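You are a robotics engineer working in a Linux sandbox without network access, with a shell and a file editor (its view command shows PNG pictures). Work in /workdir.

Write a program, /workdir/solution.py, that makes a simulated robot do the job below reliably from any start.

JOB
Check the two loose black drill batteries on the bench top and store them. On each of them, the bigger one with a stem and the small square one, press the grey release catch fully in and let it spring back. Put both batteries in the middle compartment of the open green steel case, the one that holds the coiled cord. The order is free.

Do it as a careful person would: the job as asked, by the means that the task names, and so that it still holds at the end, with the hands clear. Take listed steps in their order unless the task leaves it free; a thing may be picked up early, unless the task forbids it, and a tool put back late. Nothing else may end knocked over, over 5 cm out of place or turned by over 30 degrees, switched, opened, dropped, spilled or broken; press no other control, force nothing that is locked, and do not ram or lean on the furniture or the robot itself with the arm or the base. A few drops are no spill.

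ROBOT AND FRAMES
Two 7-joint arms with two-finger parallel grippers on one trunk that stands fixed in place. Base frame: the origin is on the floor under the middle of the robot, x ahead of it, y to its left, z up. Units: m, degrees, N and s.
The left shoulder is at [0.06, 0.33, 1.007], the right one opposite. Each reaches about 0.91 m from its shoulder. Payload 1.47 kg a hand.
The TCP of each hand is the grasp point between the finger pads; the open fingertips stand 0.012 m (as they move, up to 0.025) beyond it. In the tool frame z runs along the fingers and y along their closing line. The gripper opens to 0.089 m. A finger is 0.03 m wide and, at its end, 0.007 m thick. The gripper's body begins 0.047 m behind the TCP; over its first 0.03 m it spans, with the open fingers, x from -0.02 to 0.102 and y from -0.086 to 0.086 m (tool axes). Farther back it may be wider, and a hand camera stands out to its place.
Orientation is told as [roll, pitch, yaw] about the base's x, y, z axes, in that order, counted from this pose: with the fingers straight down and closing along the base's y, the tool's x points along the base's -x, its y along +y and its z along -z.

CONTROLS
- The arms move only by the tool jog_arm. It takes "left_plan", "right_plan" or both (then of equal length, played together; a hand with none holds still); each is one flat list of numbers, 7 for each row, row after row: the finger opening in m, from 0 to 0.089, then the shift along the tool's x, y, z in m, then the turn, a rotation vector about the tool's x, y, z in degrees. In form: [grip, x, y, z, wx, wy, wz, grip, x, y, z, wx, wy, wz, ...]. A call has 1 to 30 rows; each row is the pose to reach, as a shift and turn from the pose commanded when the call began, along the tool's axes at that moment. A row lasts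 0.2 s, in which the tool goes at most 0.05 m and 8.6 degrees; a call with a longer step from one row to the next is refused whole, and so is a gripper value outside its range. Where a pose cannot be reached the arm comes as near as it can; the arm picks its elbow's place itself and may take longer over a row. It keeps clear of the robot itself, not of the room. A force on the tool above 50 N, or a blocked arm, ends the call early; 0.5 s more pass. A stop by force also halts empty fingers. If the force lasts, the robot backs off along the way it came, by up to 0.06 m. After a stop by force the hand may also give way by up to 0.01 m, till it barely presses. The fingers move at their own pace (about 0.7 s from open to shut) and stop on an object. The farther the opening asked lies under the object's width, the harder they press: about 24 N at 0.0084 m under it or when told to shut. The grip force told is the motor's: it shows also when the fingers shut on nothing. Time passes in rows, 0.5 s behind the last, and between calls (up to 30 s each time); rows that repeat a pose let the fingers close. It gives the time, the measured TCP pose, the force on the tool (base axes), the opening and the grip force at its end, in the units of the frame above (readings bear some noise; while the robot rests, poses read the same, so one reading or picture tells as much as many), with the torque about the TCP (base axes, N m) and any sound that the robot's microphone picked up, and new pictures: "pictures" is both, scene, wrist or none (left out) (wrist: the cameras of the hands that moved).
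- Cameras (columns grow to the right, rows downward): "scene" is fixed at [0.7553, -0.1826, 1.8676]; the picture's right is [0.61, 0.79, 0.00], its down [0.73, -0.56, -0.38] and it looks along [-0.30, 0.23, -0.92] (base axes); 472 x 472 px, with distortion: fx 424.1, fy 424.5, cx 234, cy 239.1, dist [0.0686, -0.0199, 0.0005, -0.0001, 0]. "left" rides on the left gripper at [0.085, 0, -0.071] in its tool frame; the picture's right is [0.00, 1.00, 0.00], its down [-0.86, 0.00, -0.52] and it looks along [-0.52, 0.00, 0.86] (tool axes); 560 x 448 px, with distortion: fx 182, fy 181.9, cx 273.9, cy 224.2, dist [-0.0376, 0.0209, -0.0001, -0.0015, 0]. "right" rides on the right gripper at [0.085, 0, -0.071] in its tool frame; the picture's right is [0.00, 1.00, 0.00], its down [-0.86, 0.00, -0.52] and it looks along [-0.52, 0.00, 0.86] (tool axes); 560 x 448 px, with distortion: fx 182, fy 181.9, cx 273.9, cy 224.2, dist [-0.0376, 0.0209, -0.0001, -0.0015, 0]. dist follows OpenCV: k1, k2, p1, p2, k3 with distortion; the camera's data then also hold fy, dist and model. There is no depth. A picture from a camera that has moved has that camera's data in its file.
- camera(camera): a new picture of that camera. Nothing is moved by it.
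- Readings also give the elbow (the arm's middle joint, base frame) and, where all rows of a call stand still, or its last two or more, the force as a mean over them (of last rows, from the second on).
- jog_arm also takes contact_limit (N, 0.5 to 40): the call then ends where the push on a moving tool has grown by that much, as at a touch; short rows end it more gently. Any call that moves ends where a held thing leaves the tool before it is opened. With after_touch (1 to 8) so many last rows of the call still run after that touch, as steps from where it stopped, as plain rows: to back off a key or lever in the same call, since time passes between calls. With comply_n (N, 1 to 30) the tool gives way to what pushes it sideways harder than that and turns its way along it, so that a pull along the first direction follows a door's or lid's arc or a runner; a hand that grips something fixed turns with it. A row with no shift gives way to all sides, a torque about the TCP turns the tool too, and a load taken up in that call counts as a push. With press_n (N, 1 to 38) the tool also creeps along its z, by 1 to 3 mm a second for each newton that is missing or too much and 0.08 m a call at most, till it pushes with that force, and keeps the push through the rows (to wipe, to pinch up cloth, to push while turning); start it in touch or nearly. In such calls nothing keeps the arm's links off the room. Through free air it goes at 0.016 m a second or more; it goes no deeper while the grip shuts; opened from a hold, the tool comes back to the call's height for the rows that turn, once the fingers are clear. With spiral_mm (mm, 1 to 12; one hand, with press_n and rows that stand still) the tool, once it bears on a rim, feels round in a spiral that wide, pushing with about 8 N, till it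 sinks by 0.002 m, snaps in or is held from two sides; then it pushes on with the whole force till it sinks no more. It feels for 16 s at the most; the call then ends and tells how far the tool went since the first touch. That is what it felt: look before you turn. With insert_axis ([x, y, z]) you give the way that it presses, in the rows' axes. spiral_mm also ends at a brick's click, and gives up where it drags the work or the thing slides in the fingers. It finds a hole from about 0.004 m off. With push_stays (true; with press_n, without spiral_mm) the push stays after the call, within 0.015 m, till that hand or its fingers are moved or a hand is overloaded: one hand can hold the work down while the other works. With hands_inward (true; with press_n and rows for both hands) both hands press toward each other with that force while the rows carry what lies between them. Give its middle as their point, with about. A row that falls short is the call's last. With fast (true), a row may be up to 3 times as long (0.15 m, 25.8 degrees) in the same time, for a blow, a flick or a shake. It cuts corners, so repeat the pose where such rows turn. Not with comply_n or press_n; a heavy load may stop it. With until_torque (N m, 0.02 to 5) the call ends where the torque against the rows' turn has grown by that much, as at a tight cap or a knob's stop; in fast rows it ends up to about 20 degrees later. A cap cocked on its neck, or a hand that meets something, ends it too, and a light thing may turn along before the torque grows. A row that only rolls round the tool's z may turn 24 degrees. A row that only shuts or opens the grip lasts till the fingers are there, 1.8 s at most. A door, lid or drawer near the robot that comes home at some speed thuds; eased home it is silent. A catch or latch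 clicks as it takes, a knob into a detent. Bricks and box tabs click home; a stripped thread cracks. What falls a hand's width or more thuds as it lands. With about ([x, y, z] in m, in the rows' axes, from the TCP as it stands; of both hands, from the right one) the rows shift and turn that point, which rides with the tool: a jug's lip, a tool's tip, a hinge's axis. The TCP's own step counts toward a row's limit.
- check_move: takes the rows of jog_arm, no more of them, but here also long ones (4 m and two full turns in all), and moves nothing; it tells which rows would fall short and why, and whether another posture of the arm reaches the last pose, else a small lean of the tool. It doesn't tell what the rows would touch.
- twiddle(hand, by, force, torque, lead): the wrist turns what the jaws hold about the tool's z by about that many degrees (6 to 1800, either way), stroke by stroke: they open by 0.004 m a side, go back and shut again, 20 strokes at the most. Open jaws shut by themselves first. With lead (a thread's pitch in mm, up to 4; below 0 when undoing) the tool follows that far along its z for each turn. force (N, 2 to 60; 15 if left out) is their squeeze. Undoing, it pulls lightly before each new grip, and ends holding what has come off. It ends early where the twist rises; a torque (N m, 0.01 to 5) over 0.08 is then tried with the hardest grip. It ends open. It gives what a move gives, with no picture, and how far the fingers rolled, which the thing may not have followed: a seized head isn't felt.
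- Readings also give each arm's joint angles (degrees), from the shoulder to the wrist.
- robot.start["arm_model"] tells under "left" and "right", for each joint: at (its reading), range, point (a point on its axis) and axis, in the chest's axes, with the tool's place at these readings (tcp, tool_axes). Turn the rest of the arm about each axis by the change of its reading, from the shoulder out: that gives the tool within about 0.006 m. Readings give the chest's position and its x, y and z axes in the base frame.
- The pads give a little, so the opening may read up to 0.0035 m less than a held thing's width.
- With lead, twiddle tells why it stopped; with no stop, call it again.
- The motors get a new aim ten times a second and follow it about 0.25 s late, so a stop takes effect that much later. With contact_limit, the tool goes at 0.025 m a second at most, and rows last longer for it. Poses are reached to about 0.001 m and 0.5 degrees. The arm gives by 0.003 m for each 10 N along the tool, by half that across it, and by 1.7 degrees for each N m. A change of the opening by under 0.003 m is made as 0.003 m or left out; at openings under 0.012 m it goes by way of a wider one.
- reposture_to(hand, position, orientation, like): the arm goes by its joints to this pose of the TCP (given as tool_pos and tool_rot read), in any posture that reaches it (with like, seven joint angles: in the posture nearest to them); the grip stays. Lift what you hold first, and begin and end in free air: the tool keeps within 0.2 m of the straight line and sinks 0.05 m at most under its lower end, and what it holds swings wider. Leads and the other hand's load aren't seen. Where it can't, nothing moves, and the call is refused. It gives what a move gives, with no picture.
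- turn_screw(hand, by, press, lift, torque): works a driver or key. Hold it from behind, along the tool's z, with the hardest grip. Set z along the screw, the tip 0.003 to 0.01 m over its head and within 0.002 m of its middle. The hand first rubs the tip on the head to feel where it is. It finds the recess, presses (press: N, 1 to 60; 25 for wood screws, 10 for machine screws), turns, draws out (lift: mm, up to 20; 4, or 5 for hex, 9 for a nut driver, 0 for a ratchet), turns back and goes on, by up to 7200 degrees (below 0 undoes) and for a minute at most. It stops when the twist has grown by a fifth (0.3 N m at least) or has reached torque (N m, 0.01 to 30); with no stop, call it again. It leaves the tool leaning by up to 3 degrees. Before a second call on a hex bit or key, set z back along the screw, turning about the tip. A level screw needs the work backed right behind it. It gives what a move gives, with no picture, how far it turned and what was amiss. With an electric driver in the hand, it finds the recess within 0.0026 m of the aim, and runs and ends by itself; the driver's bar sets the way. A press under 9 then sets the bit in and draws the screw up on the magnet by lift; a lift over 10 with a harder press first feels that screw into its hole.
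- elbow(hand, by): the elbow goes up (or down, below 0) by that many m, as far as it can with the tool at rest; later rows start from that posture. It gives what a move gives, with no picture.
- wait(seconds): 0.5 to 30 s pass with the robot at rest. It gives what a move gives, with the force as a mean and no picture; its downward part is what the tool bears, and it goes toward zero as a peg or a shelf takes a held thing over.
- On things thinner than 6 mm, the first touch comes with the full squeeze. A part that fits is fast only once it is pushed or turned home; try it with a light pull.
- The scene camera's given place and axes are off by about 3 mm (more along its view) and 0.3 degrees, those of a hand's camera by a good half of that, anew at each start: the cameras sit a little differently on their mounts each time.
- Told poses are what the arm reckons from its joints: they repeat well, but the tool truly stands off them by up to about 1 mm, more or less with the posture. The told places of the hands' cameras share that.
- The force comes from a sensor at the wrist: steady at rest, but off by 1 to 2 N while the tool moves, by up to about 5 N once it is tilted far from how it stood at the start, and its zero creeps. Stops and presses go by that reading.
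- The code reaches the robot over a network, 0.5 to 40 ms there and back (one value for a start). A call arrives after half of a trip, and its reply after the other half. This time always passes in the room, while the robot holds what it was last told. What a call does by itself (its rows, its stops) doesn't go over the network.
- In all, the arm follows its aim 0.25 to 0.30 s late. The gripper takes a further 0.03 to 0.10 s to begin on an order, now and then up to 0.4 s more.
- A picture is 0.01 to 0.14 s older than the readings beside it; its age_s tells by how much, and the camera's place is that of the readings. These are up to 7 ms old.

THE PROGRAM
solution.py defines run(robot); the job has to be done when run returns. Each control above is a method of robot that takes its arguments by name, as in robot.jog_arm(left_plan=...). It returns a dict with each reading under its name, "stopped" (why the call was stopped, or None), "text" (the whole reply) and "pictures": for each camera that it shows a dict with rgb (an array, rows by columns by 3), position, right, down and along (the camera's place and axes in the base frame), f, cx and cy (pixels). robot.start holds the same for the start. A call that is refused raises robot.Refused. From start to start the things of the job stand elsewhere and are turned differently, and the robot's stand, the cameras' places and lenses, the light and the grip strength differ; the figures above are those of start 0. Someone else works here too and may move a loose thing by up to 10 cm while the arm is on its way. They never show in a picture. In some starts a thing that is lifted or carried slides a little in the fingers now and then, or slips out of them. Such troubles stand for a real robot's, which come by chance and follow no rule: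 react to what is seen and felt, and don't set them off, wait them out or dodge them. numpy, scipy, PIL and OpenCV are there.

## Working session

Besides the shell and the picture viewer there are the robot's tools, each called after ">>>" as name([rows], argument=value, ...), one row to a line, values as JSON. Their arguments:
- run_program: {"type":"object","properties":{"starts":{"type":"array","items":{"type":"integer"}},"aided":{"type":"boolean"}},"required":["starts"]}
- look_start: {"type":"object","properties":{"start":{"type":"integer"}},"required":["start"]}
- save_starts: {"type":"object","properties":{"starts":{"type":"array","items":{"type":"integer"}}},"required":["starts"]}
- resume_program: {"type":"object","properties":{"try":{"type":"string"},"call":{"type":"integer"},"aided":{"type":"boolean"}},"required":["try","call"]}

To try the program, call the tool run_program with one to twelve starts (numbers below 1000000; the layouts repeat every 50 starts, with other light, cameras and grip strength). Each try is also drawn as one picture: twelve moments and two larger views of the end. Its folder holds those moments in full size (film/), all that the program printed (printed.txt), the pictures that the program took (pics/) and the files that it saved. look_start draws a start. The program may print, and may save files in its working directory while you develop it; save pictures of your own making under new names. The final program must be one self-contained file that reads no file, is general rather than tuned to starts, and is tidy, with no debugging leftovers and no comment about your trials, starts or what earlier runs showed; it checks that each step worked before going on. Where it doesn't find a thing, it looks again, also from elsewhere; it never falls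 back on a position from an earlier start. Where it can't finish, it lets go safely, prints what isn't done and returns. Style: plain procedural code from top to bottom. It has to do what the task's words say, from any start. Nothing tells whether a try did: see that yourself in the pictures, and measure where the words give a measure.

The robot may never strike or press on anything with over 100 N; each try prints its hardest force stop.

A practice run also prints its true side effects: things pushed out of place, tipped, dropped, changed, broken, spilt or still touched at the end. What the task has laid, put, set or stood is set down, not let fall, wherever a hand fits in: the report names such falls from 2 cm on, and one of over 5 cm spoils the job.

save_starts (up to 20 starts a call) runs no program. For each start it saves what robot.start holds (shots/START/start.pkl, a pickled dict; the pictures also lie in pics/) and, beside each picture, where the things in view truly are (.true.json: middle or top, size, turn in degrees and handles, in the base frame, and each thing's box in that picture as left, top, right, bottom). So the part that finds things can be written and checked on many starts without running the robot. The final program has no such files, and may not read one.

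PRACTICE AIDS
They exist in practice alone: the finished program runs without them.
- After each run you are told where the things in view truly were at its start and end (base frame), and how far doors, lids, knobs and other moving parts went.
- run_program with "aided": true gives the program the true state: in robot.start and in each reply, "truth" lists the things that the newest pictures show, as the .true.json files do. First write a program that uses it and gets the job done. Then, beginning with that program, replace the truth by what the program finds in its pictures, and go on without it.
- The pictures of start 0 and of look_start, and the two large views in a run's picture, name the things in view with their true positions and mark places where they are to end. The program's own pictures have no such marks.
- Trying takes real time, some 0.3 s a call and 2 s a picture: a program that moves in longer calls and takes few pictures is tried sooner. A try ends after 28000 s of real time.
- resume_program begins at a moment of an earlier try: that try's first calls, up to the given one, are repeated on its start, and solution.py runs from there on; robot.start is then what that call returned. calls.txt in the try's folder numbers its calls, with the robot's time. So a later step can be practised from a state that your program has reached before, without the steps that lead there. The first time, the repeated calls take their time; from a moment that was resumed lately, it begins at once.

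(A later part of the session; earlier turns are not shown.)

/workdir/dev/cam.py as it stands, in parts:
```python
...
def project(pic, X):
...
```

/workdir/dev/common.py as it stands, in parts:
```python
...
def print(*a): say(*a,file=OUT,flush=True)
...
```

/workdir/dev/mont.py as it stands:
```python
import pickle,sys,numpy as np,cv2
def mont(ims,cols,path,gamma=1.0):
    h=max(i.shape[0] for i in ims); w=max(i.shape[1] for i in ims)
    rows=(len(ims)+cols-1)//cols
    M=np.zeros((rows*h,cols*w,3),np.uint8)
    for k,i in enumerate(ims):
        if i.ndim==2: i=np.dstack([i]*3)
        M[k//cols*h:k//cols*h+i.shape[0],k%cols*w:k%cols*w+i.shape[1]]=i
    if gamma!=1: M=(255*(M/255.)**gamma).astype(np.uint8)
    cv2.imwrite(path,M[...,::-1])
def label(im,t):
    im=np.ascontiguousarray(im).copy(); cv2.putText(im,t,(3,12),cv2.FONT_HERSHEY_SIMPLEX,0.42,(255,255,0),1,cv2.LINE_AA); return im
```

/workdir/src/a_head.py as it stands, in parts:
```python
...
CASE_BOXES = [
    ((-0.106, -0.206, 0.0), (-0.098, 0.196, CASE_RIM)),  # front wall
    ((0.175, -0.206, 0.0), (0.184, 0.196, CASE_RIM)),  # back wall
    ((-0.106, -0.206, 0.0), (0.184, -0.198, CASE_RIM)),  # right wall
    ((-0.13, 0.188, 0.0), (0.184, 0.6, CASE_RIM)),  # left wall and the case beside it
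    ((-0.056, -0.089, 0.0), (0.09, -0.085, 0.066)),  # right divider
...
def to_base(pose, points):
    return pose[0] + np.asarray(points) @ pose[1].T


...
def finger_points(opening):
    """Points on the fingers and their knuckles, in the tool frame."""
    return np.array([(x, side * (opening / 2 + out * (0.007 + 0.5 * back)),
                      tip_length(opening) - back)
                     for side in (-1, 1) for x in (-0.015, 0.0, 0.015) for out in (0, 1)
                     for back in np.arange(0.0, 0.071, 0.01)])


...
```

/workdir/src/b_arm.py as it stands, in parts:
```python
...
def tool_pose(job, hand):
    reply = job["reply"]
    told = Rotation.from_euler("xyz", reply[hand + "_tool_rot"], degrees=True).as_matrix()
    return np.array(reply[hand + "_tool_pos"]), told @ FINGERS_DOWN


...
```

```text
truly, at the end (base frame, m): stem battery middle [0.462, 0.234, 0.914], turned 161.0 degrees; steel case middle bay top [0.467, 0.205, 0.854], turned -90.0 degrees; square battery catch middle [0.403, 0.149, 0.901], turned to -0.0 degrees (shut 0.0, open 7.0); square battery middle [0.442, 0.151, 0.882], turned 2.0 degrees; steel drill case latch middle [0.354, 0.35, 0.902], turned to 172.0 degrees (shut 0.0, open 172.0); box charger middle [0.488, 0.342, 0.903], turned -90.0 degrees; steel case handle middle [0.329, 0.197, 0.897], turned to 28.2 degrees (shut 0.0, open 85.0); box charger cord middle [0.462, 0.224, 0.866]; steel drill case middle [0.506, 0.2, 0.896], turned -90.0 degrees; compact drill middle [0.561, 0.523, 0.905], turned 90.0 degrees; box charger plug middle [0.546, 0.155, 0.871], turned 79.0 degrees; old cordless drill chuck middle [0.608, 0.212, 0.882], turned to 0.4 degrees (shut 0.0, open 360.0); steel drill case latch middle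 [0.354, 0.05, 0.902], turned to 172.0 degrees (shut 0.0, open 172.0); steel drill case lid middle [0.734, 0.2, 1.06], turned to 121.0 degrees (shut 0.0, open 121.0); old cordless drill trigger middle [0.563, 0.104, 0.883], slid to -0.0 (shut 0.0, open 0.008)
truly, parts that move: stem battery catch turns from 0 (shut) to 7 (open) degrees: -0 at the start, -0 to -0 on the way, -0 at the end; square battery catch turns from 0 (shut) to 7 (open) degrees: -0 at the start, -0 to -0 on the way, -0 at the end; steel drill case latch turns from 0 (shut) to 172 (open) degrees: 172 at the start, 172 to 172 on the way, 172 at the end; steel drill case lid turns from 0 (shut) to 121 (open) degrees: 121 at the start, 121 to 121 on the way, 121 at the end; old cordless drill trigger slides from 0 (shut) to 8 (open) mm: -0 at the start, -0 to -0 on the way, -0 at the end; steel case handle turns from 0 (shut) to 85 (open) degrees: 28.2 at the start, 28.2 to 28.2 on the way, 28.2 at the end; old cordless drill direction switch slides from 0 (shut) to 12 (open) mm: 0 at the start, 0 to 0 on the way, 0 at the end; old cordless drill chuck turns from 0 (shut) to 360 (open) degrees: 0.4 at the start, 0.4 to 0.4 on the way, 0.4 at the end
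stem at [-0.002  0.027  0.06 ] up [-0.  1. -0.];square at [-0.025 -0.054  0.028] up [0. 0. 1.];

start 16: the program ran to its end; ended at 120 s after 110 calls; force stops 0; side effects: none; picture: runs/008_start16/film.png
truly, at the start (base frame, m): stem battery catch middle [0.63, -0.21, 0.921], turned to -0.0 degrees (shut 0.0, open 7.0); stem battery middle [0.657, -0.21, 0.886], turned -90.0 degrees; steel case middle bay top [0.517, 0.155, 0.854], turned -90.0 degrees; square battery catch middle [0.458, -0.243, 0.891], turned to -0.0 degrees (shut 0.0, open 7.0); square battery middle [0.454, -0.282, 0.873], turned -96.0 degrees; steel drill case latch middle [0.404, 0.0, 0.902], turned to 172.0 degrees (shut 0.0, open 172.0); steel case handle middle [0.379, 0.147, 0.897], turned to 28.2 degrees (shut 0.0, open 85.0); old cordless drill trigger middle [0.613, 0.054, 0.883], slid to -0.0 (shut 0.0, open 0.008); old cordless drill middle [0.606, 0.055, 0.883], turned 90.0 degrees; steel drill case lid middle [0.784, 0.15, 1.06], turned to 121.0 degrees (shut 0.0, open 121.0); box charger plug middle [0.596, 0.105, 0.871], turned -174.0 degrees; box charger cord middle [0.515, 0.175, 0.871]; steel drill case middle [0.556, 0.15, 0.896], turned -90.0 degrees; old cordless drill direction switch middle [0.69, 0.08, 0.882], slid to 0.0 (shut 0.0, open 0.012); old cordless drill chuck middle [0.658, 0.162, 0.882], turned to 0.4 degrees (shut 0.0, open 360.0); box charger middle [0.538, 0.292, 0.903], turned -90.0 degrees
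truly, at the end (base frame, m): stem battery catch middle [0.494, 0.144, 0.937], turned to -0.0 degrees (shut 0.0, open 7.0); stem battery middle [0.509, 0.13, 0.898], turned -143.0 degrees; square battery catch middle [0.458, -0.235, 0.854], turned to -0.0 degrees (shut 0.0, open 7.0); square battery middle [0.457, -0.196, 0.873], turned 90.0 degrees; steel drill case latch middle [0.404, 0.3, 0.902], turned to 172.0 degrees (shut 0.0, open 172.0); steel drill case latch middle [0.404, 0.0, 0.902], turned to 172.0 degrees (shut 0.0, open 172.0); box charger middle [0.537, 0.292, 0.903], turned -90.0 degrees; steel case handle middle [0.379, 0.147, 0.897], turned to 28.2 degrees (shut 0.0, open 85.0); sanding block middle [0.73, -0.35, 0.865], turned -10.0 degrees; box charger cord middle [0.512, 0.173, 0.869]; steel drill case middle [0.555, 0.15, 0.896], turned -90.0 degrees; compact drill middle [0.611, 0.473, 0.905], turned 90.0 degrees; old cordless drill middle [0.606, 0.055, 0.883], turned 90.0 degrees; old cordless drill trigger middle [0.613, 0.054, 0.883], slid to -0.0 (shut 0.0, open 0.008)
truly, parts that move: stem battery catch turns from 0 (shut) to 7 (open) degrees: -0 at the start, -0 to -0 on the way, -0 at the end; square battery catch turns from 0 (shut) to 7 (open) degrees: -0 at the start, -0 to -0 on the way, -0 at the end; steel drill case latch turns from 0 (shut) to 172 (open) degrees: 172 at the start, 172 to 172 on the way, 172 at the end; steel case handle turns from 0 (shut) to 85 (open) degrees: 28.2 at the start, 28.2 to 28.2 on the way, 28.2 at the end; old cordless drill trigger slides from 0 (shut) to 8 (open) mm: -0 at the start, -0 to -0 on the way, -0 at the end; steel drill case lid turns from 0 (shut) to 121 (open) degrees: 121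 at the start, 121 to 121 on the way, 121 at the end; old cordless drill direction switch slides from 0 (shut) to 12 (open) mm: 0 at the start, 0 to 0 on the way, 0 at the end; old cordless drill chuck turns from 0 (shut) to 360 (open) degrees: 0.4 at the start, 0.4 to 0.4 on the way, 0.4 at the end
SLIP 0 stem dt 2.7 moved [-0.02 -0.1   0.13];stem at [ 0.133 -0.416  0.032] up [0. 0. 1.];stem at [-0.008 -0.025  0.044] up [0.  0.1 1. ];square at [-0.06  -0.351  0.019] up [ 0.  0. -1.];

start 17: the program ran to its end; ended at 131 s after 120 calls; force stops 0; side effects: none; picture: runs/008_start17/film.png
truly, at the start (base frame, m): stem battery catch middle [0.63, -0.21, 0.921], turned to -0.0 degrees (shut 0.0, open 7.0); stem battery middle [0.657, -0.21, 0.886], turned -90.0 degrees; steel case middle bay top [0.517, 0.155, 0.854], turned -90.0 degrees; square battery catch middle [0.478, -0.445, 0.891], turned to -0.0 degrees (shut 0.0, open 7.0); square battery middle [0.517, -0.447, 0.873], turned -3.0 degrees; steel drill case latch middle [0.404, 0.0, 0.902], turned to 172.0 degrees (shut 0.0, open 172.0); steel case handle middle [0.379, 0.147, 0.897], turned to 28.2 degrees (shut 0.0, open 85.0)
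truly, at the end (base frame, m): stem battery catch middle [0.525, 0.135, 0.933], turned to -0.0 degrees (shut 0.0, open 7.0); stem battery middle [0.551, 0.137, 0.897], turned -91.0 degrees; square battery catch middle [0.456, 0.16, 0.867], turned to -0.0 degrees (shut 0.0, open 7.0); square battery middle [0.479, 0.164, 0.904], turned 45.0 degrees; steel drill case latch middle [0.405, 0.318, 0.902], turned to 172.0 degrees (shut 0.0, open 172.0); box charger middle [0.538, 0.308, 0.903], turned -90.0 degrees; steel case handle middle [0.382, 0.165, 0.893], turned to 38.9 degrees (shut 0.0, open 85.0); box charger cord middle [0.514, 0.191, 0.868]; steel drill case middle [0.555, 0.166, 0.896], turned -91.0 degrees; compact drill trigger middle [0.627, 0.472, 0.905], slid to -0.0 (shut 0.0, open 0.008); compact drill middle [0.611, 0.473, 0.905], turned 90.0 degrees; steel drill case latch middle [0.402, 0.018, 0.902], turned to 172.0 degrees (shut 0.0, open 172.0)
truly, parts that move: stem battery catch turns from 0 (shut) to 7 (open) degrees: -0 at the start, -0 to -0 on the way, -0 at the end; square battery catch turns from 0 (shut) to 7 (open) degrees: -0 at the start, -0 to -0 on the way, -0 at the end; steel drill case latch turns from 0 (shut) to 172 (open) degrees: 172 at the start, 172 to 172 on the way, 172 at the end; steel case handle turns from 0 (shut) to 85 (open) degrees: 28.2 at the start, 28.2 to 38.9 on the way, 38.9 at the end; compact drill trigger slides from 0 (shut) to 8 (open) mm: -0 at the start, -0 to -0 on the way, -0 at the end; steel drill case lid turns from 0 (shut) to 121 (open) degrees: 121 at the start, 121 to 121 on the way, 121 at the end; steel drill case latch turns from 0 (shut) to 172 (open) degrees: 172 at the start, 172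 to 172 on the way, 172 at the end; steel drill case latch turns from 0 (shut) to 172 (open) degrees: 172 at the start, 172 to 172 on the way, 172 at the end
SLIP 1 square dt 3.0 moved [-0.02 -0.1   0.13];square at [-0.019 -0.678  0.019] up [0. 0. 1.];stem at [ 0.034 -0.138  0.094] up [0. 0. 1.];square over [ 1. -1.  0.] [-1.  8.  0.];square at [-0.038 -0.009  0.05 ] up [ 1.  -0.1  0.1];

start 18: the program ran to its end; ended at 94 s after 88 calls; force stops 0; side effects: none; picture: runs/008_start18/film.png
truly, at the start (base frame, m): stem battery catch middle [0.58, -0.21, 0.921], turned to -0.0 degrees (shut 0.0, open 7.0); stem battery middle [0.607, -0.21, 0.886], turned -90.0 degrees; steel case middle bay top [0.467, 0.155, 0.854], turned -90.0 degrees; square battery catch middle [0.409, -0.247, 0.891], turned to -0.0 degrees (shut 0.0, open 7.0); square battery middle [0.395, -0.21, 0.873], turned 111.0 degrees; steel drill case latch middle [0.354, 0.0, 0.902], turned to 172.0 degrees (shut 0.0, open 172.0); steel case handle middle [0.329, 0.147, 0.897], turned to 28.2 degrees (shut 0.0, open 85.0); box charger cord middle [0.465, 0.175, 0.871]; old cordless drill trigger middle [0.563, 0.054, 0.883], slid to -0.0 (shut 0.0, open 0.008); box charger plug middle [0.546, 0.105, 0.871], turned -174.0 degrees; old cordless drill middle [0.556, 0.055, 0.883], turned 90.0 degrees; steel drill case latch middle [0.354, 0.3, 0.902], turned to 172.0 degrees (shut 0.0, open 172.0); steel drill case middle [0.506, 0.15, 0.896], turned -90.0 degrees
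truly, at the end (base frame, m): stem battery catch middle [0.458, -0.156, 0.921], turned to -0.0 degrees (shut 0.0, open 7.0); stem battery middle [0.471, -0.181, 0.886], turned -152.0 degrees; steel case middle bay top [0.467, 0.155, 0.854], turned -90.0 degrees; square battery catch middle [0.407, -0.245, 0.891], turned to -0.0 degrees (shut 0.0, open 7.0); square battery middle [0.389, -0.21, 0.873], turned 117.0 degrees; steel drill case latch middle [0.354, 0.0, 0.902], turned to 172.0 degrees (shut 0.0, open 172.0); steel drill case latch middle [0.354, 0.3, 0.902], turned to 172.0 degrees (shut 0.0, open 172.0); box charger middle [0.488, 0.292, 0.903], turned -90.0 degrees; steel case handle middle [0.329, 0.147, 0.897], turned to 28.2 degrees (shut 0.0, open 85.0); old cordless drill middle [0.556, 0.055, 0.883], turned 90.0 degrees; compact drill middle [0.561, 0.473, 0.905], turned 90.0 degrees; old cordless drill trigger middle [0.563, 0.054, 0.883], slid to -0.0 (shut 0.0, open 0.008); box charger cord middle [0.465, 0.175, 0.871]; steel drill case middle [0.506, 0.15, 0.896], turned -90.0 degrees; sanding block middle [0.68, -0.35, 0.865], turned -10.0 degrees; box charger plug middle [0.546, 0.105, 0.871], turned -174.0 degrees
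truly, parts that move: stem battery catch turns from 0 (shut) to 7 (open) degrees: -0 at the start, -0 to -0 on the way, -0 at the end; square battery catch turns from 0 (shut) to 7 (open) degrees: -0 at the start, -0 to -0 on the way, -0 at the end; steel drill case latch turns from 0 (shut) to 172 (open) degrees: 172 at the start, 172 to 172 on the way, 172 at the end; steel case handle turns from 0 (shut) to 85 (open) degrees: 28.2 at the start, 28.2 to 28.2 on the way, 28.2 at the end; old cordless drill trigger slides from 0 (shut) to 8 (open) mm: -0 at the start, -0 to -0 on the way, -0 at the end; steel drill case latch turns from 0 (shut) to 172 (open) degrees: 172 at the start, 172 to 172 on the way, 172 at the end; compact drill trigger slides from 0 (shut) to 8 (open) mm: -0 at the start, -0 to -0 on the way, -0 at the end; old cordless drill chuck turns from 0 (shut) to 360 (open) degrees: 0.4 at the start, 0.4 to 0.4 on the way, 0.4 at the end
SLIP 0 stem dt 1.6 moved [0.  0.  0.1];stem at [ 0.141 -0.37   0.032] up [0. 0. 1.];stem at [ 0.004 -0.336  0.032] up [0. 0. 1.];nograsp square;

start 19: the program ran to its end; ended at 123 s after 110 calls; force stops 0; side effects: none; picture: runs/008_start19/film.png
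truly, at the start (base frame, m): stem battery catch middle [0.63, -0.21, 0.921], turned to -0.0 degrees (shut 0.0, open 7.0); stem battery middle [0.657, -0.21, 0.886], turned -90.0 degrees; steel case middle bay top [0.517, 0.155, 0.854], turned -90.0 degrees; square battery catch middle [0.504, -0.144, 0.891], turned to -0.0 degrees (shut 0.0, open 7.0); square battery middle [0.477, -0.172, 0.873], turned -133.0 degrees; steel drill case latch middle [0.404, 0.0, 0.902], turned to 172.0 degrees (shut 0.0, open 172.0); steel case handle middle [0.379, 0.147, 0.897], turned to 28.2 degrees (shut 0.0, open 85.0); box charger cord middle [0.515, 0.175, 0.871]; steel drill case latch middle [0.404, 0.3, 0.902], turned to 172.0 degrees (shut 0.0, open 172.0); steel drill case middle [0.556, 0.15, 0.896], turned -90.0 degrees; box charger plug middle [0.596, 0.105, 0.871], turned -174.0 degrees; old cordless drill trigger middle [0.613, 0.054, 0.883], slid to -0.0 (shut 0.0, open 0.008); old cordless drill middle [0.606, 0.055, 0.883], turned 90.0 degrees; box charger middle [0.538, 0.292, 0.903], turned -90.0 degrees
truly, at the end (base frame, m): stem battery catch middle [0.433, 0.015, 0.874], turned to -0.0 degrees (shut 0.0, open 7.0); stem battery middle [0.468, 0.012, 0.901], turned -94.0 degrees; steel case middle bay top [0.517, 0.155, 0.854], turned -90.0 degrees; square battery catch middle [0.486, 0.15, 0.887], turned to -0.0 degrees (shut 0.0, open 7.0); square battery middle [0.483, 0.111, 0.904], turned -96.0 degrees; steel drill case latch middle [0.404, 0.3, 0.902], turned to 172.0 degrees (shut 0.0, open 172.0); box charger middle [0.538, 0.292, 0.903], turned -90.0 degrees; steel case handle middle [0.379, 0.147, 0.897], turned to 28.2 degrees (shut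 0.0, open 85.0); box charger cord middle [0.513, 0.175, 0.871]; compact drill trigger middle [0.627, 0.472, 0.905], slid to -0.0 (shut 0.0, open 0.008); compact drill middle [0.611, 0.473, 0.905], turned 90.0 degrees; steel drill case middle [0.556, 0.15, 0.896], turned -90.0 degrees
truly, parts that move: stem battery catch turns from 0 (shut) to 7 (open) degrees: -0 at the start, -0 to -0 on the way, -0 at the end; square battery catch turns from 0 (shut) to 7 (open) degrees: -0 at the start, -0 to -0 on the way, -0 at the end; steel drill case latch turns from 0 (shut) to 172 (open) degrees: 172 at the start, 172 to 172 on the way, 172 at the end; steel case handle turns from 0 (shut) to 85 (open) degrees: 28.2 at the start, 28.2 to 28.2 on the way, 28.2 at the end; steel drill case latch turns from 0 (shut) to 172 (open) degrees: 172 at the start, 172 to 172 on the way, 172 at the end; old cordless drill trigger slides from 0 (shut) to 8 (open) mm: -0 at the start, -0 to -0 on the way, -0 at the end; compact drill trigger slides from 0 (shut) to 8 (open) mm: -0 at the start, -0 to -0 on the way, -0 at the end; steel drill case latch turns from 0 (shut) to 172 (open) degrees: 172 at the start, 172 to 172 on the way, 172 at the end
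stem at [-0.049 -0.143  0.047] up [-1. -0.  0.];square at [-0.034 -0.044  0.05 ] up [0.7 0.  0.7];

start 20: the program ran to its end; ended at 132 s after 110 calls; force stops 0; side effects: none; picture: runs/008_start20/film.png
truly, at the start (base frame, m): stem battery catch middle [0.73, -0.16, 0.921], turned to -0.0 degrees (shut 0.0, open 7.0); stem battery middle [0.757, -0.16, 0.886], turned -90.0 degrees; steel case middle bay top [0.617, 0.205, 0.854], turned -90.0 degrees; square battery catch middle [0.66, -0.115, 0.891], turned to -0.0 degrees (shut 0.0, open 7.0); square battery middle [0.621, -0.112, 0.873], turned 175.0 degrees; steel drill case latch middle [0.504, 0.05, 0.902], turned to 172.0 degrees (shut 0.0, open 172.0); steel case handle middle [0.479, 0.197, 0.897], turned to 28.2 degrees (shut 0.0, open 85.0); steel drill case latch middle [0.504, 0.35, 0.902], turned to 172.0 degrees (shut 0.0, open 172.0); box charger cord middle [0.615, 0.225, 0.871]
truly, at the end (base frame, m): stem battery catch middle [0.569, 0.173, 0.933], turned to -0.0 degrees (shut 0.0, open 7.0); stem battery middle [0.594, 0.184, 0.899], turned -73.0 degrees; steel case middle bay top [0.617, 0.204, 0.854], turned -90.0 degrees; square battery catch middle [0.53, 0.05, 0.933], turned to -0.0 degrees (shut 0.0, open 7.0); square battery middle [0.548, 0.047, 0.894], turned -158.0 degrees; steel drill case latch middle [0.504, 0.349, 0.902], turned to 172.0 degrees (shut 0.0, open 172.0); steel case handle middle [0.479, 0.196, 0.897], turned to 28.5 degrees (shut 0.0, open 85.0); box charger middle [0.637, 0.341, 0.903], turned -90.0 degrees; box charger cord middle [0.615, 0.226, 0.867]; steel drill case middle [0.656, 0.199, 0.896], turned -90.0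 degrees; steel drill case latch middle [0.504, 0.049, 0.902], turned to 172.0 degrees (shut 0.0, open 172.0)
truly, parts that move: stem battery catch turns from 0 (shut) to 7 (open) degrees: -0 at the start, -0 to -0 on the way, -0 at the end; square battery catch turns from 0 (shut) to 7 (open) degrees: -0 at the start, -0 to -0 on the way, -0 at the end; steel drill case latch turns from 0 (shut) to 172 (open) degrees: 172 at the start, 172 to 172 on the way, 172 at the end; steel case handle turns from 0 (shut) to 85 (open) degrees: 28.2 at the start, 28.2 to 28.5 on the way, 28.5 at the end; steel drill case latch turns from 0 (shut) to 172 (open) degrees: 172 at the start, 172 to 172 on the way, 172 at the end; old cordless drill trigger slides from 0 (shut) to 8 (open) mm: -0 at the start, -0 to -0 on the way, -0 at the end; old cordless drill chuck turns from 0 (shut) to 360 (open) degrees: 0.4 at the start, 0.4 to 0.6 on the way, 0.6 at the end; steel drill case lid turns from 0 (shut) to 121 (open) degrees: 121 at the start, 121 to 121 on the way, 121 at the end
stem over [0. 0. 0.] [-15.  -1.   2.];stem at [-0.023 -0.02   0.045] up [-0.   0.1  1. ];square at [-0.069 -0.157  0.04 ] up [-1.  0. -0.];
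```

```bash
cd /workdir && cat > dev/feat2.py <<'EOF'
import sys; sys.path.insert(0,'dev')
from mont import *
ims=[]
for s,tag,k in [(14,'stem',2),(7,'square',2),(19,'stem',1),(11,'square',0),(20,'square',2),(10,'stem',2)]:
    L=pickle.load(open(f'runs/008_start{s}/log.pkl','rb'))
    e=[e for e in L if e['tag']==f'fallen {tag} {k}'][-1]; r=[e for e in L if e['tag']==f'ref {k}'][0]
    crop=lambda e:e['pic']['rgb'][20:280,110:450]
    lg=lambda e:np.log(cv2.GaussianBlur(crop(e).astype(np.float32),(0,0),0.8)+6)
    d=lg(e)-lg(r); d-=np.median(d.reshape(-1,3),0)
    l=d.mean(2); c=d-l[...,None]
    g=lambda i:(255*(i/255.)**0.7).astype(np.uint8)
    ims+=[label(g(crop(r)),str(s)),g(crop(e)),np.clip(128+l*150,0,255).astype(np.uint8),np.clip(128+c*900,0,255).astype(np.uint8)]
mont(ims,4,'pics/a.png')
EOF
python3 dev/feat2.py
```

```text
(no output)
```

View /workdir/pics/a.png

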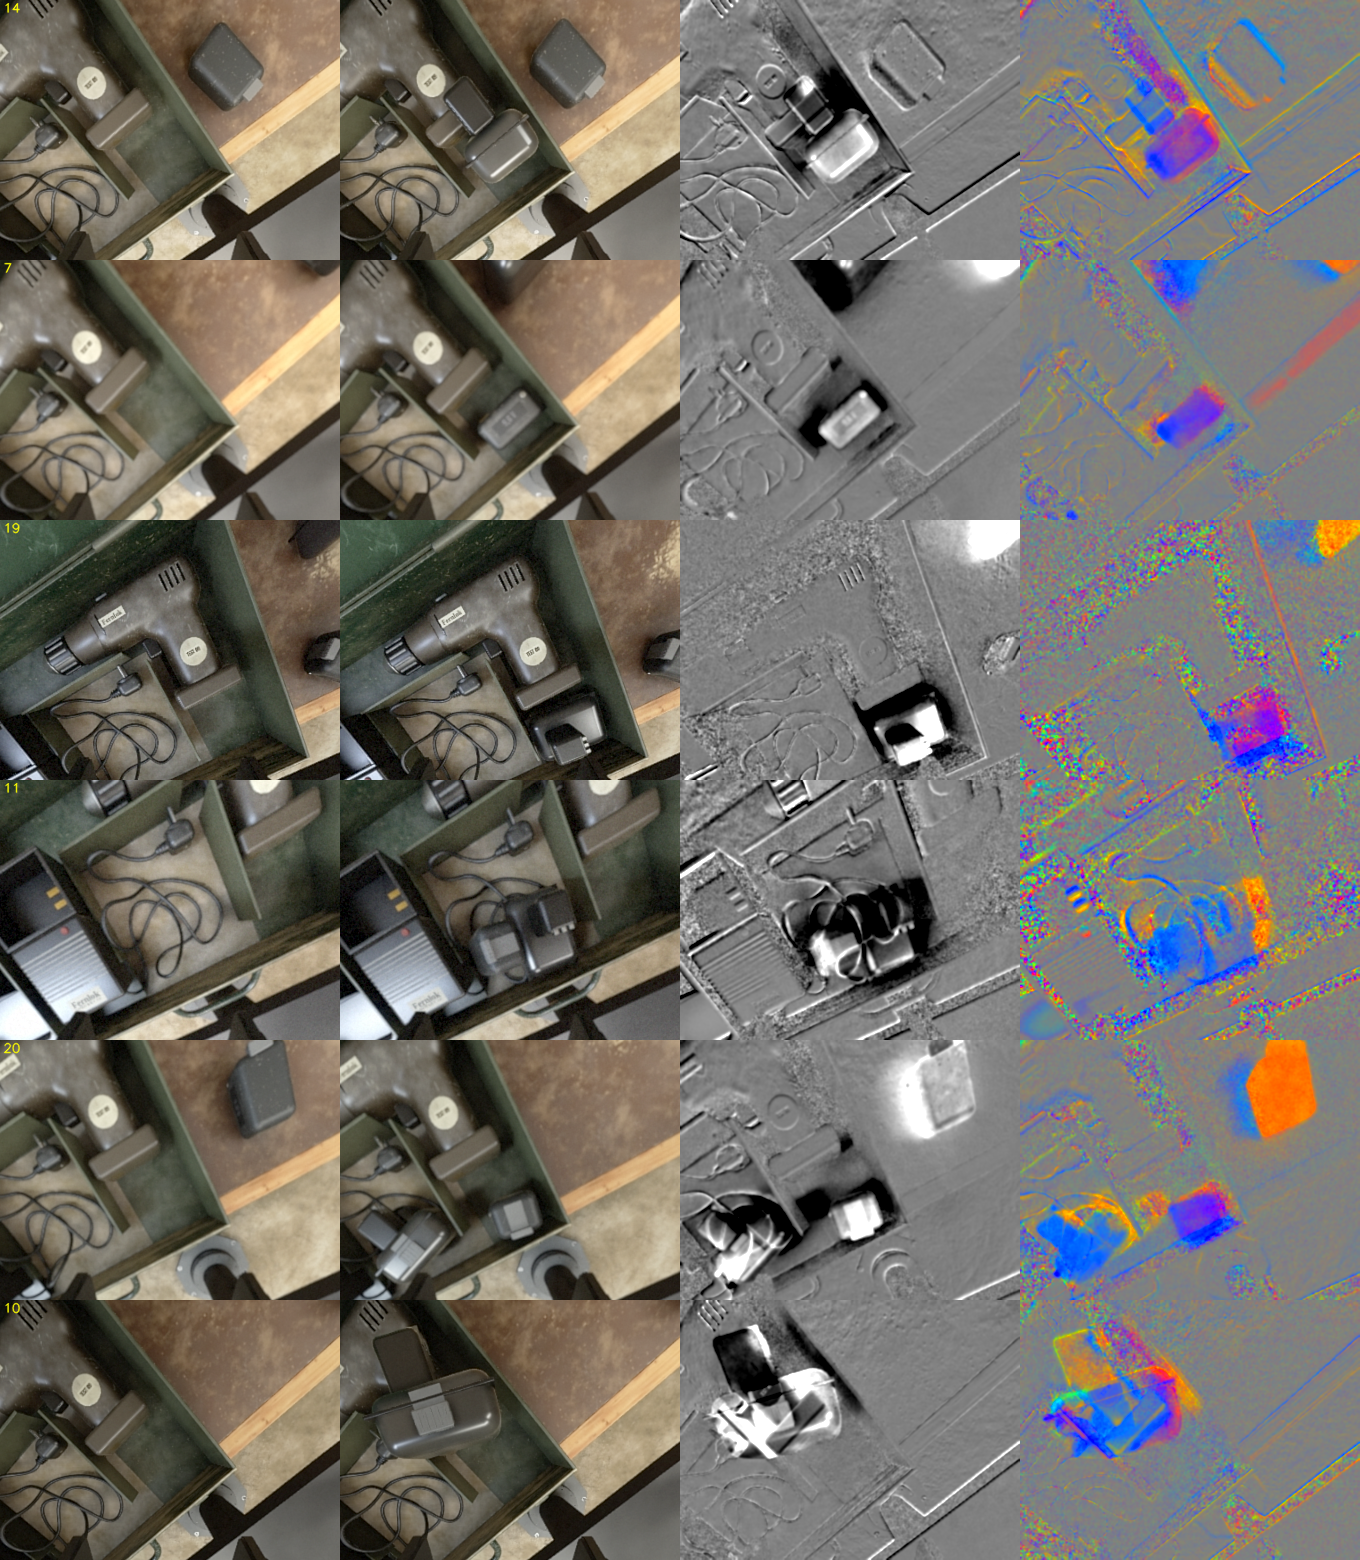

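```bash
cd /workdir && cat > dev/ov1.py <<'EOF'
import sys; sys.path.insert(0,'dev'); sys.path.insert(0,'.')
from mont import *
from cam import *
exec(open('src/a_head.py').read()); exec(open('src/b_arm.py').read())
L=pickle.load(open('runs/008_start12/log.pkl','rb'))
ims=[]
for tag in ['ref 0','ref 2']:
    e=[e for e in L if e['tag']==tag][0]; pic=e['pic']; S=2
    im=cv2.resize((255*(pic['rgb']/255.)**0.6).astype(np.uint8),None,fx=S,fy=S,interpolation=cv2.INTER_CUBIC)
    def seg(a,b,c=(255,255,0)):
        P=project(pic,to_base(e['case'],np.linspace(a,b,12)))*S+(S-1)/2
        cv2.polylines(im,[np.int32(P*8)],False,c,1,cv2.LINE_AA,3)
    for lo,hi in CASE_BOXES:
        z=hi[2]; c=[(lo[0],lo[1],z),(hi[0],lo[1],z),(hi[0],hi[1],z),(lo[0],hi[1],z)]
        for i in range(4): seg(c[i],c[(i+1)%4])
    tool=tool_pose(e,'left')
    for p in project(pic,to_base(tool,finger_points(0.089)))*S: cv2.circle(im,tuple(np.int32(p)),2,(0,255,255),-1)
    ims.append(im[:800])
mont(ims,1,'pics/a.png')
EOF
python3 dev/ov1.py
```

```text
(no output)
```

View /workdir/pics/a.png

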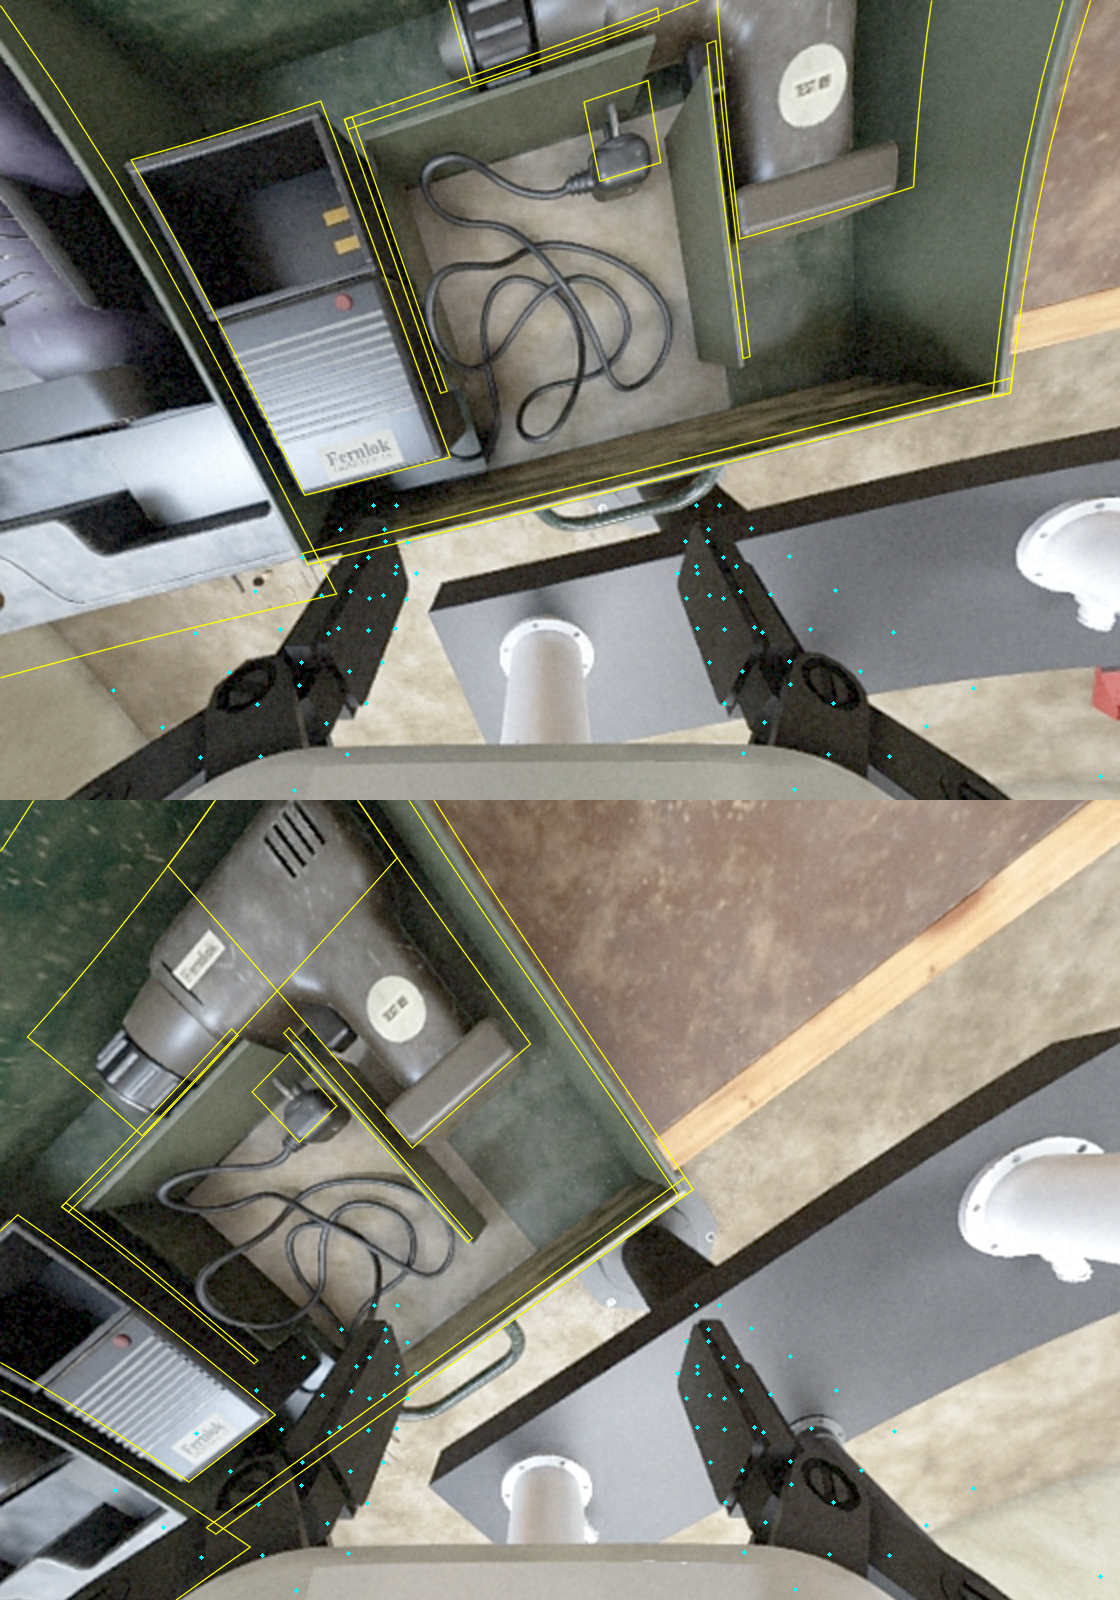

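```bash
cd /workdir && cat > dev/sect.py <<'EOF'
import sys,glob; sys.path.insert(0,'dev'); sys.path.insert(0,'.')
from mont import *
from cam import *
exec(open('src/a_head.py').read())
E=[]
for f in sorted(glob.glob('runs/008_*/log.pkl')):
    E+=[e for e in pickle.load(open(f,'rb')) if (e['tag'].startswith('ref') and e['hand']!='scene') or e['tag'] in('survey','rest')]
for e in E: e['g']=np.log(cv2.GaussianBlur(e['pic']['rgb'].astype(np.float32),(0,0),0.5)+8)
def section(axis,rng,span,zr=(-0.006,0.1)):
    a=np.arange(*span,0.0005); z=np.arange(*zr,0.0005); acc=np.zeros((len(z),len(a))); n=acc.copy()
    for e in E:
        def look(da):
            out=0
            for t in np.linspace(*rng,10):
                P=np.zeros((len(z),len(a),3)); P[...,axis]=t; P[...,1-axis]=a[None]+da; P[...,2]=z[:,None]
                uv=project(e['pic'],to_base(e['case'],P)).astype(np.float32)
                out=out+cv2.remap(e['g'],uv[...,0],uv[...,1],cv2.INTER_LINEAR,borderValue=(np.nan,)*3)
            return out/10
        I=look(0); d=np.linalg.norm(np.gradient(I,axis=1),axis=2)
        ok=np.isfinite(d); acc+=np.where(ok,d/(d+0.04),0); n+=ok
    return acc/np.maximum(n,1),a,z
ims=[]
for name,axis,rng,span in [('along y (-.05,.05) x',1,(-0.05,0.05),(-0.13,0.21)),('along y (-.17,-.11) x',1,(-0.17,-0.11),(-0.13,0.21)),('along y (.11,.17) x',1,(0.11,0.17),(-0.13,0.21)),('along x(-.04,0) y',0,(-0.04,0.0),(-0.22,0.22)),('along x(.03,.08) y',0,(0.03,0.08),(-0.22,0.22))]:
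    S,a,z=section(axis,rng,span)
    B=cv2.GaussianBlur(S,(0,0),1); pk=(B==cv2.dilate(B,np.ones((13,9))))&(B>0.42)
    print(name,[(round(a[j],4),round(z[i],4),round(B[i,j],2)) for i,j in sorted(zip(*np.nonzero(pk)),key=lambda t:t[1])])
    ims.append(label(cv2.resize(np.clip((S[::-1]-0.15)*450,0,255).astype(np.uint8),None,fx=1.5,fy=1.5)[...,None].repeat(3,2),name))
mont(ims,1,'pics/a.png')
EOF
time python3 dev/sect.py | sed 's/np.float64//g; s/(\([-0-9.]*\))/\1/g'
```

```text
along y (-.05,.05) x [(-0.13, 0.0685, 0.5), (-0.13, 0.075, 0.52), (-0.1225, 0.0825, 0.51), (-0.1075, 0.0465, 0.43), (-0.1075, 0.055, 0.43), (-0.1075, 0.082, 0.51), (-0.1025, -0.003, 0.49), (-0.1005, 0.0895, 0.69), (-0.0975, 0.0115, 0.48), (-0.083, 0.0765, 0.42), (-0.082, 0.085, 0.43), (-0.0795, 0.096, 0.45), (-0.0755, 0.0885, 0.44), (-0.05, 0.001, 0.48), (-0.049, -0.0025, 0.48), (-0.049, 0.038, 0.44), (-0.0485, 0.013, 0.48), (0.027, 0.07, 0.44), (0.035, 0.0455, 0.47), (0.0375, 0.0205, 0.47), (0.0385, 0.034, 0.45), (0.039, 0.0135, 0.47), (0.0415, 0.1, 0.42), (0.0425, 0.073, 0.43), (0.0435, 0.0935, 0.42), (0.046, -0.0025, 0.46), (0.0585, 0.098, 0.43), (0.063, 0.0875, 0.43), (0.066, 0.0935, 0.47), (0.0785, 0.1, 0.53), (0.0795, 0.0495, 0.42), (0.0855, 0.0475, 0.42), (0.0895, 0.041, 0.43), (0.094, 0.089, 0.63), (0.0945, 0.0765, 0.66), (0.0945, 0.1, 0.61), (0.098, 0.096, 0.6), (0.101, 0.0005, 0.55), (0.101, 0.066, 0.69), (0.1025, 0.0735, 0.66), (0.1065, 0.056, 0.7), (0.1075, 0.0915, 0.57), (0.1145, 0.056, 0.58), (0.1145, 0.078, 0.57), (0.119, 0.048, 0.6), (0.1195, 0.0795, 0.51), (0.121, 0.0745, 0.51), (0.1235, 0.064, 0.49), (0.126, 0.0365, 0.65), (0.126, 0.0745, 0.48), (0.127, 0.08, 0.46), (0.1315, 0.0185, 0.59), (0.1325, 0.0965, 0.57), (0.133, 0.0245, 0.61), (0.133, 0.0535, 0.48), (0.1345, 0.0635, 0.53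), (0.137, 0.071, 0.55), (0.138, 0.1, 0.57), (0.139, 0.046, 0.47), (0.139, 0.065, 0.53), (0.1405, 0.0045, 0.56), (0.1415, 0.091, 0.54), (0.1435, 0.034, 0.47), (0.1435, 0.053, 0.58), (0.144, 0.0825, 0.48), (0.1465, 0.026, 0.46), (0.147, 0.0775, 0.49), (0.1485, 0.0575, 0.55), (0.1495, 0.0185, 0.45), (0.1505, 0.035, 0.55), (0.151, 0.0685, 0.49), (0.1515, 0.0545, 0.56), (0.1535, 0.0265, 0.56), (0.156, 0.0375, 0.53), (0.157, -0.006, 0.5), (0.159, 0.03, 0.55), (0.161, 0.014, 0.53), (0.1645, 0.037, 0.6), (0.166, 0.0115, 0.54), (0.1665, -0.001, 0.48), (0.1695, 0.01, 0.54), (0.17, 0.0255, 0.61), (0.1715, 0.0045, 0.54), (0.176, 0.012, 0.59), (0.1795, 0.093, 0.66), (0.181, 0.0985, 0.67), (0.1825, -0.006, 0.54), (0.1835, 0.015, 0.46), (0.1835, 0.0945, 0.67), (0.1915, 0.08, 0.65), (0.1925, 0.0, 0.48), (0.2025, 0.0635, 0.66), (0.2095, 0.0545, 0.67)]
along y (-.17,-.11) x [(-0.1195, 0.027, 0.5), (-0.118, -0.006, 0.5), (-0.117, 0.045, 0.49), (-0.115, 0.015, 0.51), (-0.1145, 0.0575, 0.5), (-0.1125, 0.0335, 0.5), (-0.11, 0.0765, 0.51), (-0.1065, 0.0465, 0.55), (-0.106, 0.043, 0.55), (-0.1015, -0.0025, 0.48), (-0.1005, 0.089, 0.73), (-0.1, 0.0555, 0.55), (-0.098, 0.063, 0.53), (-0.0975, 0.0415, 0.49), (-0.0965, 0.057, 0.53), (-0.092, 0.035, 0.49), (-0.091, 0.0205, 0.48), (-0.0905, 0.0135, 0.48), (-0.0885, 0.07, 0.44), (-0.087, 0.075, 0.44), (0.009, 0.057, 0.67), (0.022, 0.0895, 0.45), (0.023, 0.0965, 0.44), (0.0305, 0.0625, 0.56), (0.052, 0.0535, 0.45), (0.08, 0.055, 0.48), (0.114, 0.0665, 0.42), (0.116, 0.0585, 0.44), (0.119, 0.0515, 0.45), (0.155, 0.085, 0.45), (0.158, 0.0575, 0.7), (0.1595, 0.079, 0.45), (0.1745, 0.0955, 0.67), (0.181, 0.0895, 0.69), (0.184, 0.085, 0.69), (0.187, 0.0225, 0.49), (0.2095, 0.053, 0.62)]
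along y (.11,.17) x [(-0.1155, 0.041, 0.42), (-0.1155, 0.051, 0.44), (-0.114, 0.0175, 0.47), (-0.1135, 0.006, 0.47), (-0.1135, 0.023, 0.46), (-0.1095, 0.0245, 0.45), (-0.109, 0.0175, 0.46), (-0.1085, -0.002, 0.44), (-0.1075, 0.036, 0.47), (-0.1035, 0.055, 0.57), (-0.102, -0.006, 0.53), (-0.0995, 0.0895, 0.68), (-0.0965, 0.0715, 0.58), (-0.095, 0.017, 0.6), (-0.095, 0.057, 0.51), (-0.093, 0.0455, 0.5), (-0.091, 0.033, 0.57), (-0.0705, 0.0975, 0.44), (-0.0665, 0.039, 0.53), (-0.0645, 0.073, 0.68), (-0.063, 0.0845, 0.69), (-0.062, 0.0795, 0.68), (-0.042, 0.0925, 0.45), (-0.037, 0.0825, 0.52), (-0.0365, 0.097, 0.53), (-0.032, 0.043, 0.43), (-0.031, 0.069, 0.55), (-0.03, 0.082, 0.57), (-0.03, 0.09, 0.57), (-0.0295, 0.1, 0.58), (-0.0255, 0.0995, 0.54), (-0.0245, 0.089, 0.56), (-0.0175, 0.0415, 0.42), (-0.0175, 0.0865, 0.55), (-0.015, 0.0725, 0.53), (-0.014, 0.091, 0.55), (-0.013, 0.057, 0.49), (-0.012, 0.0765, 0.55), (-0.012, 0.086, 0.56), (-0.0105, 0.0635, 0.51), (-0.0085, 0.089, 0.55), (-0.008, 0.0835, 0.55), (-0.0075, 0.079, 0.55), (-0.007, 0.095, 0.55), (-0.004, 0.0515, 0.49), (-0.0025, 0.0365, 0.46), (-0.0015, 0.0935, 0.59), (-0.0005, 0.0765, 0.57), (0.001, 0.083, 0.58), (0.003, 0.071, 0.58), (0.004, 0.0925, 0.61), (0.0045, 0.035, 0.48), (0.0045, 0.077, 0.59), (0.006, 0.0835, 0.59), (0.007, 0.065, 0.58), (0.0075, 0.089, 0.59), (0.008, 0.0715, 0.59), (0.009, 0.017, 0.43), (0.01, 0.039, 0.49), (0.01, 0.078, 0.59), (0.011, 0.059, 0.56), (0.014, 0.0715, 0.61), (0.0155, 0.078, 0.63), (0.017, 0.0835, 0.64), (0.018, 0.058, 0.59), (0.018, 0.0785, 0.64), (0.0195, 0.0725, 0.64), (0.0205, 0.049, 0.57), (0.0215, 0.0825, 0.65), (0.023, 0.0635, 0.6), (0.0245, 0.069, 0.61), (0.0285, 0.019, 0.54), (0.0295, 0.0395, 0.62), (0.0295, 0.044, 0.61), (0.03, 0.0485, 0.61), (0.0375, 0.096, 0.76),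 (0.0405, 0.0885, 0.77), (0.0425, 0.055, 0.61), (0.043, 0.0815, 0.75), (0.045, 0.098, 0.47), (0.0495, 0.046, 0.56), (0.055, 0.0115, 0.48), (0.0555, 0.0065, 0.48), (0.0555, 0.027, 0.5), (0.0565, 0.0205, 0.49), (0.0575, 0.0575, 0.44), (0.0695, 0.045, 0.44), (0.0785, 0.039, 0.42), (0.1015, 0.0855, 0.77), (0.103, 0.0795, 0.76), (0.1035, 0.0445, 0.49), (0.105, 0.0405, 0.49), (0.1135, 0.0335, 0.46), (0.1145, 0.0255, 0.44), (0.1165, 0.02, 0.45), (0.117, 0.041, 0.51), (0.121, 0.0285, 0.49), (0.123, 0.012, 0.43), (0.1255, 0.0045, 0.44), (0.1255, 0.047, 0.49), (0.158, 0.0635, 0.43), (0.1655, 0.0365, 0.48), (0.1685, 0.044, 0.47), (0.169, 0.03, 0.49), (0.175, 0.1, 0.64), (0.181, 0.015, 0.55), (0.1815, 0.1, 0.68), (0.1855, 0.0795, 0.66), (0.1895, -0.0025, 0.47), (0.19, 0.083, 0.68), (0.193, 0.0695, 0.64), (0.1955, 0.0655, 0.64), (0.1995, 0.07, 0.64), (0.2095, 0.055, 0.63)]
along x(-.04,0) y [(-0.2025, 0.0885, 0.66), (-0.19, 0.1, 0.45), (-0.1065, 0.0205, 0.46), (-0.0995, 0.0435, 0.42), (-0.0895, 0.077, 0.45), (-0.0885, 0.0635, 0.62), (-0.086, 0.0, 0.57), (-0.0755, -0.006, 0.44), (-0.074, 0.0325, 0.43), (-0.0735, 0.021, 0.47), (-0.07, 0.007, 0.46), (-0.07, 0.045, 0.5), (-0.07, 0.0595, 0.42), (-0.067, 0.012, 0.46), (-0.0655, -0.0045, 0.49), (-0.065, 0.035, 0.48), (-0.0645, 0.056, 0.47), (-0.0635, 0.001, 0.49), (-0.0605, 0.0405, 0.48), (-0.0585, 0.1, 0.43), (-0.0575, 0.0475, 0.48), (-0.055, 0.0315, 0.44), (-0.048, 0.042, 0.49), (-0.0465, 0.0295, 0.45), (-0.0415, 0.002, 0.45), (-0.0385, 0.01, 0.44), (-0.038, 0.0755, 0.42), (-0.0305, 0.0875, 0.44), (-0.0265, 0.0705, 0.47), (-0.016, 0.0125, 0.48), (-0.0145, 0.0075, 0.46), (-0.0115, 0.022, 0.46), (-0.0095, 0.058, 0.42), (-0.003, 0.0285, 0.43), (-0.0015, 0.0035, 0.63), (0.002, 0.046, 0.43), (0.0065, 0.06, 0.43), (0.0065, 0.0915, 0.46), (0.0075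, 0.0975, 0.44), (0.0205, 0.0515, 0.43), (0.024, 0.0715, 0.48), (0.029, 0.0975, 0.51), (0.0335, 0.0865, 0.44), (0.045, 0.03, 0.44), (0.053, 0.053, 0.43), (0.062, 0.0005, 0.61), (0.0685, 0.026, 0.49), (0.071, 0.067, 0.42), (0.072, 0.1, 0.48), (0.0745, 0.0165, 0.46), (0.0795, 0.0575, 0.49), (0.085, 0.05, 0.57), (0.086, 0.0005, 0.46), (0.0895, -0.0055, 0.48), (0.0945, 0.081, 0.7), (0.1095, 0.0655, 0.46), (0.181, 0.0125, 0.46), (0.1835, 0.096, 0.67), (0.184, 0.08, 0.7), (0.1885, 0.007, 0.5), (0.191, 0.076, 0.65), (0.192, 0.0895, 0.71), (0.197, -0.001, 0.47), (0.198, 0.072, 0.63), (0.198, 0.0985, 0.43), (0.1985, 0.0845, 0.69), (0.2005, 0.1, 0.42), (0.21, 0.076, 0.61), (0.21, 0.1, 0.44), (0.2105, -0.006, 0.43), (0.2105, 0.096, 0.45), (0.212, 0.0635, 0.66), (0.2125, 0.043, 0.49)]
along x(.03,.08) y [(-0.2125, 0.099, 0.43), (-0.205, -0.003, 0.48), (-0.2025, 0.0885, 0.66), (-0.202, 0.0395, 0.47), (-0.2, 0.0045, 0.46), (-0.1915, 0.0665, 0.45), (-0.19, 0.0755, 0.45), (-0.1855, 0.019, 0.48), (-0.1805, 0.0265, 0.47), (-0.1785, 0.064, 0.48), (-0.1765, 0.068, 0.47), (-0.1745, 0.0725, 0.48), (-0.1685, 0.0415, 0.65), (-0.1645, 0.0945, 0.48), (-0.1575, 0.0545, 0.72), (-0.157, 0.086, 0.59), (-0.152, 0.08, 0.55), (-0.142, 0.0715, 0.57), (-0.1305, 0.01, 0.5), (-0.124, 0.0545, 0.58), (-0.1235, 0.0925, 0.56), (-0.1225, -0.006, 0.44), (-0.1205, 0.022, 0.58), (-0.1155, 0.0995, 0.48), (-0.1145, 0.0435, 0.68), (-0.1085, 0.079, 0.52), (-0.104, -0.006, 0.44), (-0.104, 0.0365, 0.57), (-0.103, 0.06, 0.54), (-0.1025, 0.073, 0.54), (-0.0905, 0.0765, 0.58), (-0.0905, 0.0975, 0.5), (-0.089, 0.0645, 0.72), (-0.087, -0.0015, 0.53), (-0.087, 0.0165, 0.52), (-0.084, 0.0835, 0.49), (-0.0835, 0.007, 0.54), (-0.0795, 0.0765, 0.51), (-0.075, 0.086, 0.58), (-0.069, 0.044, 0.46), (-0.0645, 0.0955, 0.45), (-0.0635,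 0.0375, 0.54), (0.069, 0.0705, 0.45), (0.073, 0.0995, 0.5), (0.079, 0.094, 0.49), (0.0835, 0.09, 0.52), (0.084, 0.0035, 0.55), (0.0865, 0.0485, 0.69), (0.088, 0.1, 0.45), (0.0915, 0.099, 0.45), (0.094, 0.0405, 0.55), (0.0955, 0.0795, 0.69), (0.1005, 0.1, 0.59), (0.1035, 0.0305, 0.49), (0.1035, 0.07, 0.51), (0.1075, 0.0835, 0.46), (0.1105, 0.0635, 0.49), (0.117, 0.0155, 0.45), (0.124, 0.049, 0.47), (0.1675, 0.093, 0.49), (0.1675, 0.1, 0.49), (0.1795, 0.0845, 0.75), (0.181, 0.0985, 0.73), (0.182, 0.014, 0.46), (0.182, 0.0275, 0.47), (0.184, 0.0635, 0.44), (0.1845, 0.0805, 0.76), (0.1855, 0.1, 0.72), (0.189, 0.0055, 0.48), (0.1895, 0.021, 0.47), (0.1915, 0.0765, 0.74), (0.192, 0.0915, 0.83), (0.197, 0.014, 0.47), (0.1975, 0.0455, 0.44), (0.198, -0.002, 0.47), (0.198, 0.0715, 0.74), (0.1985, 0.0855, 0.82), (0.1995, 0.097, 0.65), (0.21, 0.078, 0.73), (0.2105, 0.0895, 0.63), (0.2105, 0.1, 0.66), (0.211, -0.006, 0.47), (0.211, 0.0465, 0.55), (0.2115, 0.0625, 0.74), (0.212, 0.006, 0.45), (0.2195, 0.095, 0.53)]
real	0m43.262s
user	0m28.929s
sys	0m17.973s
```

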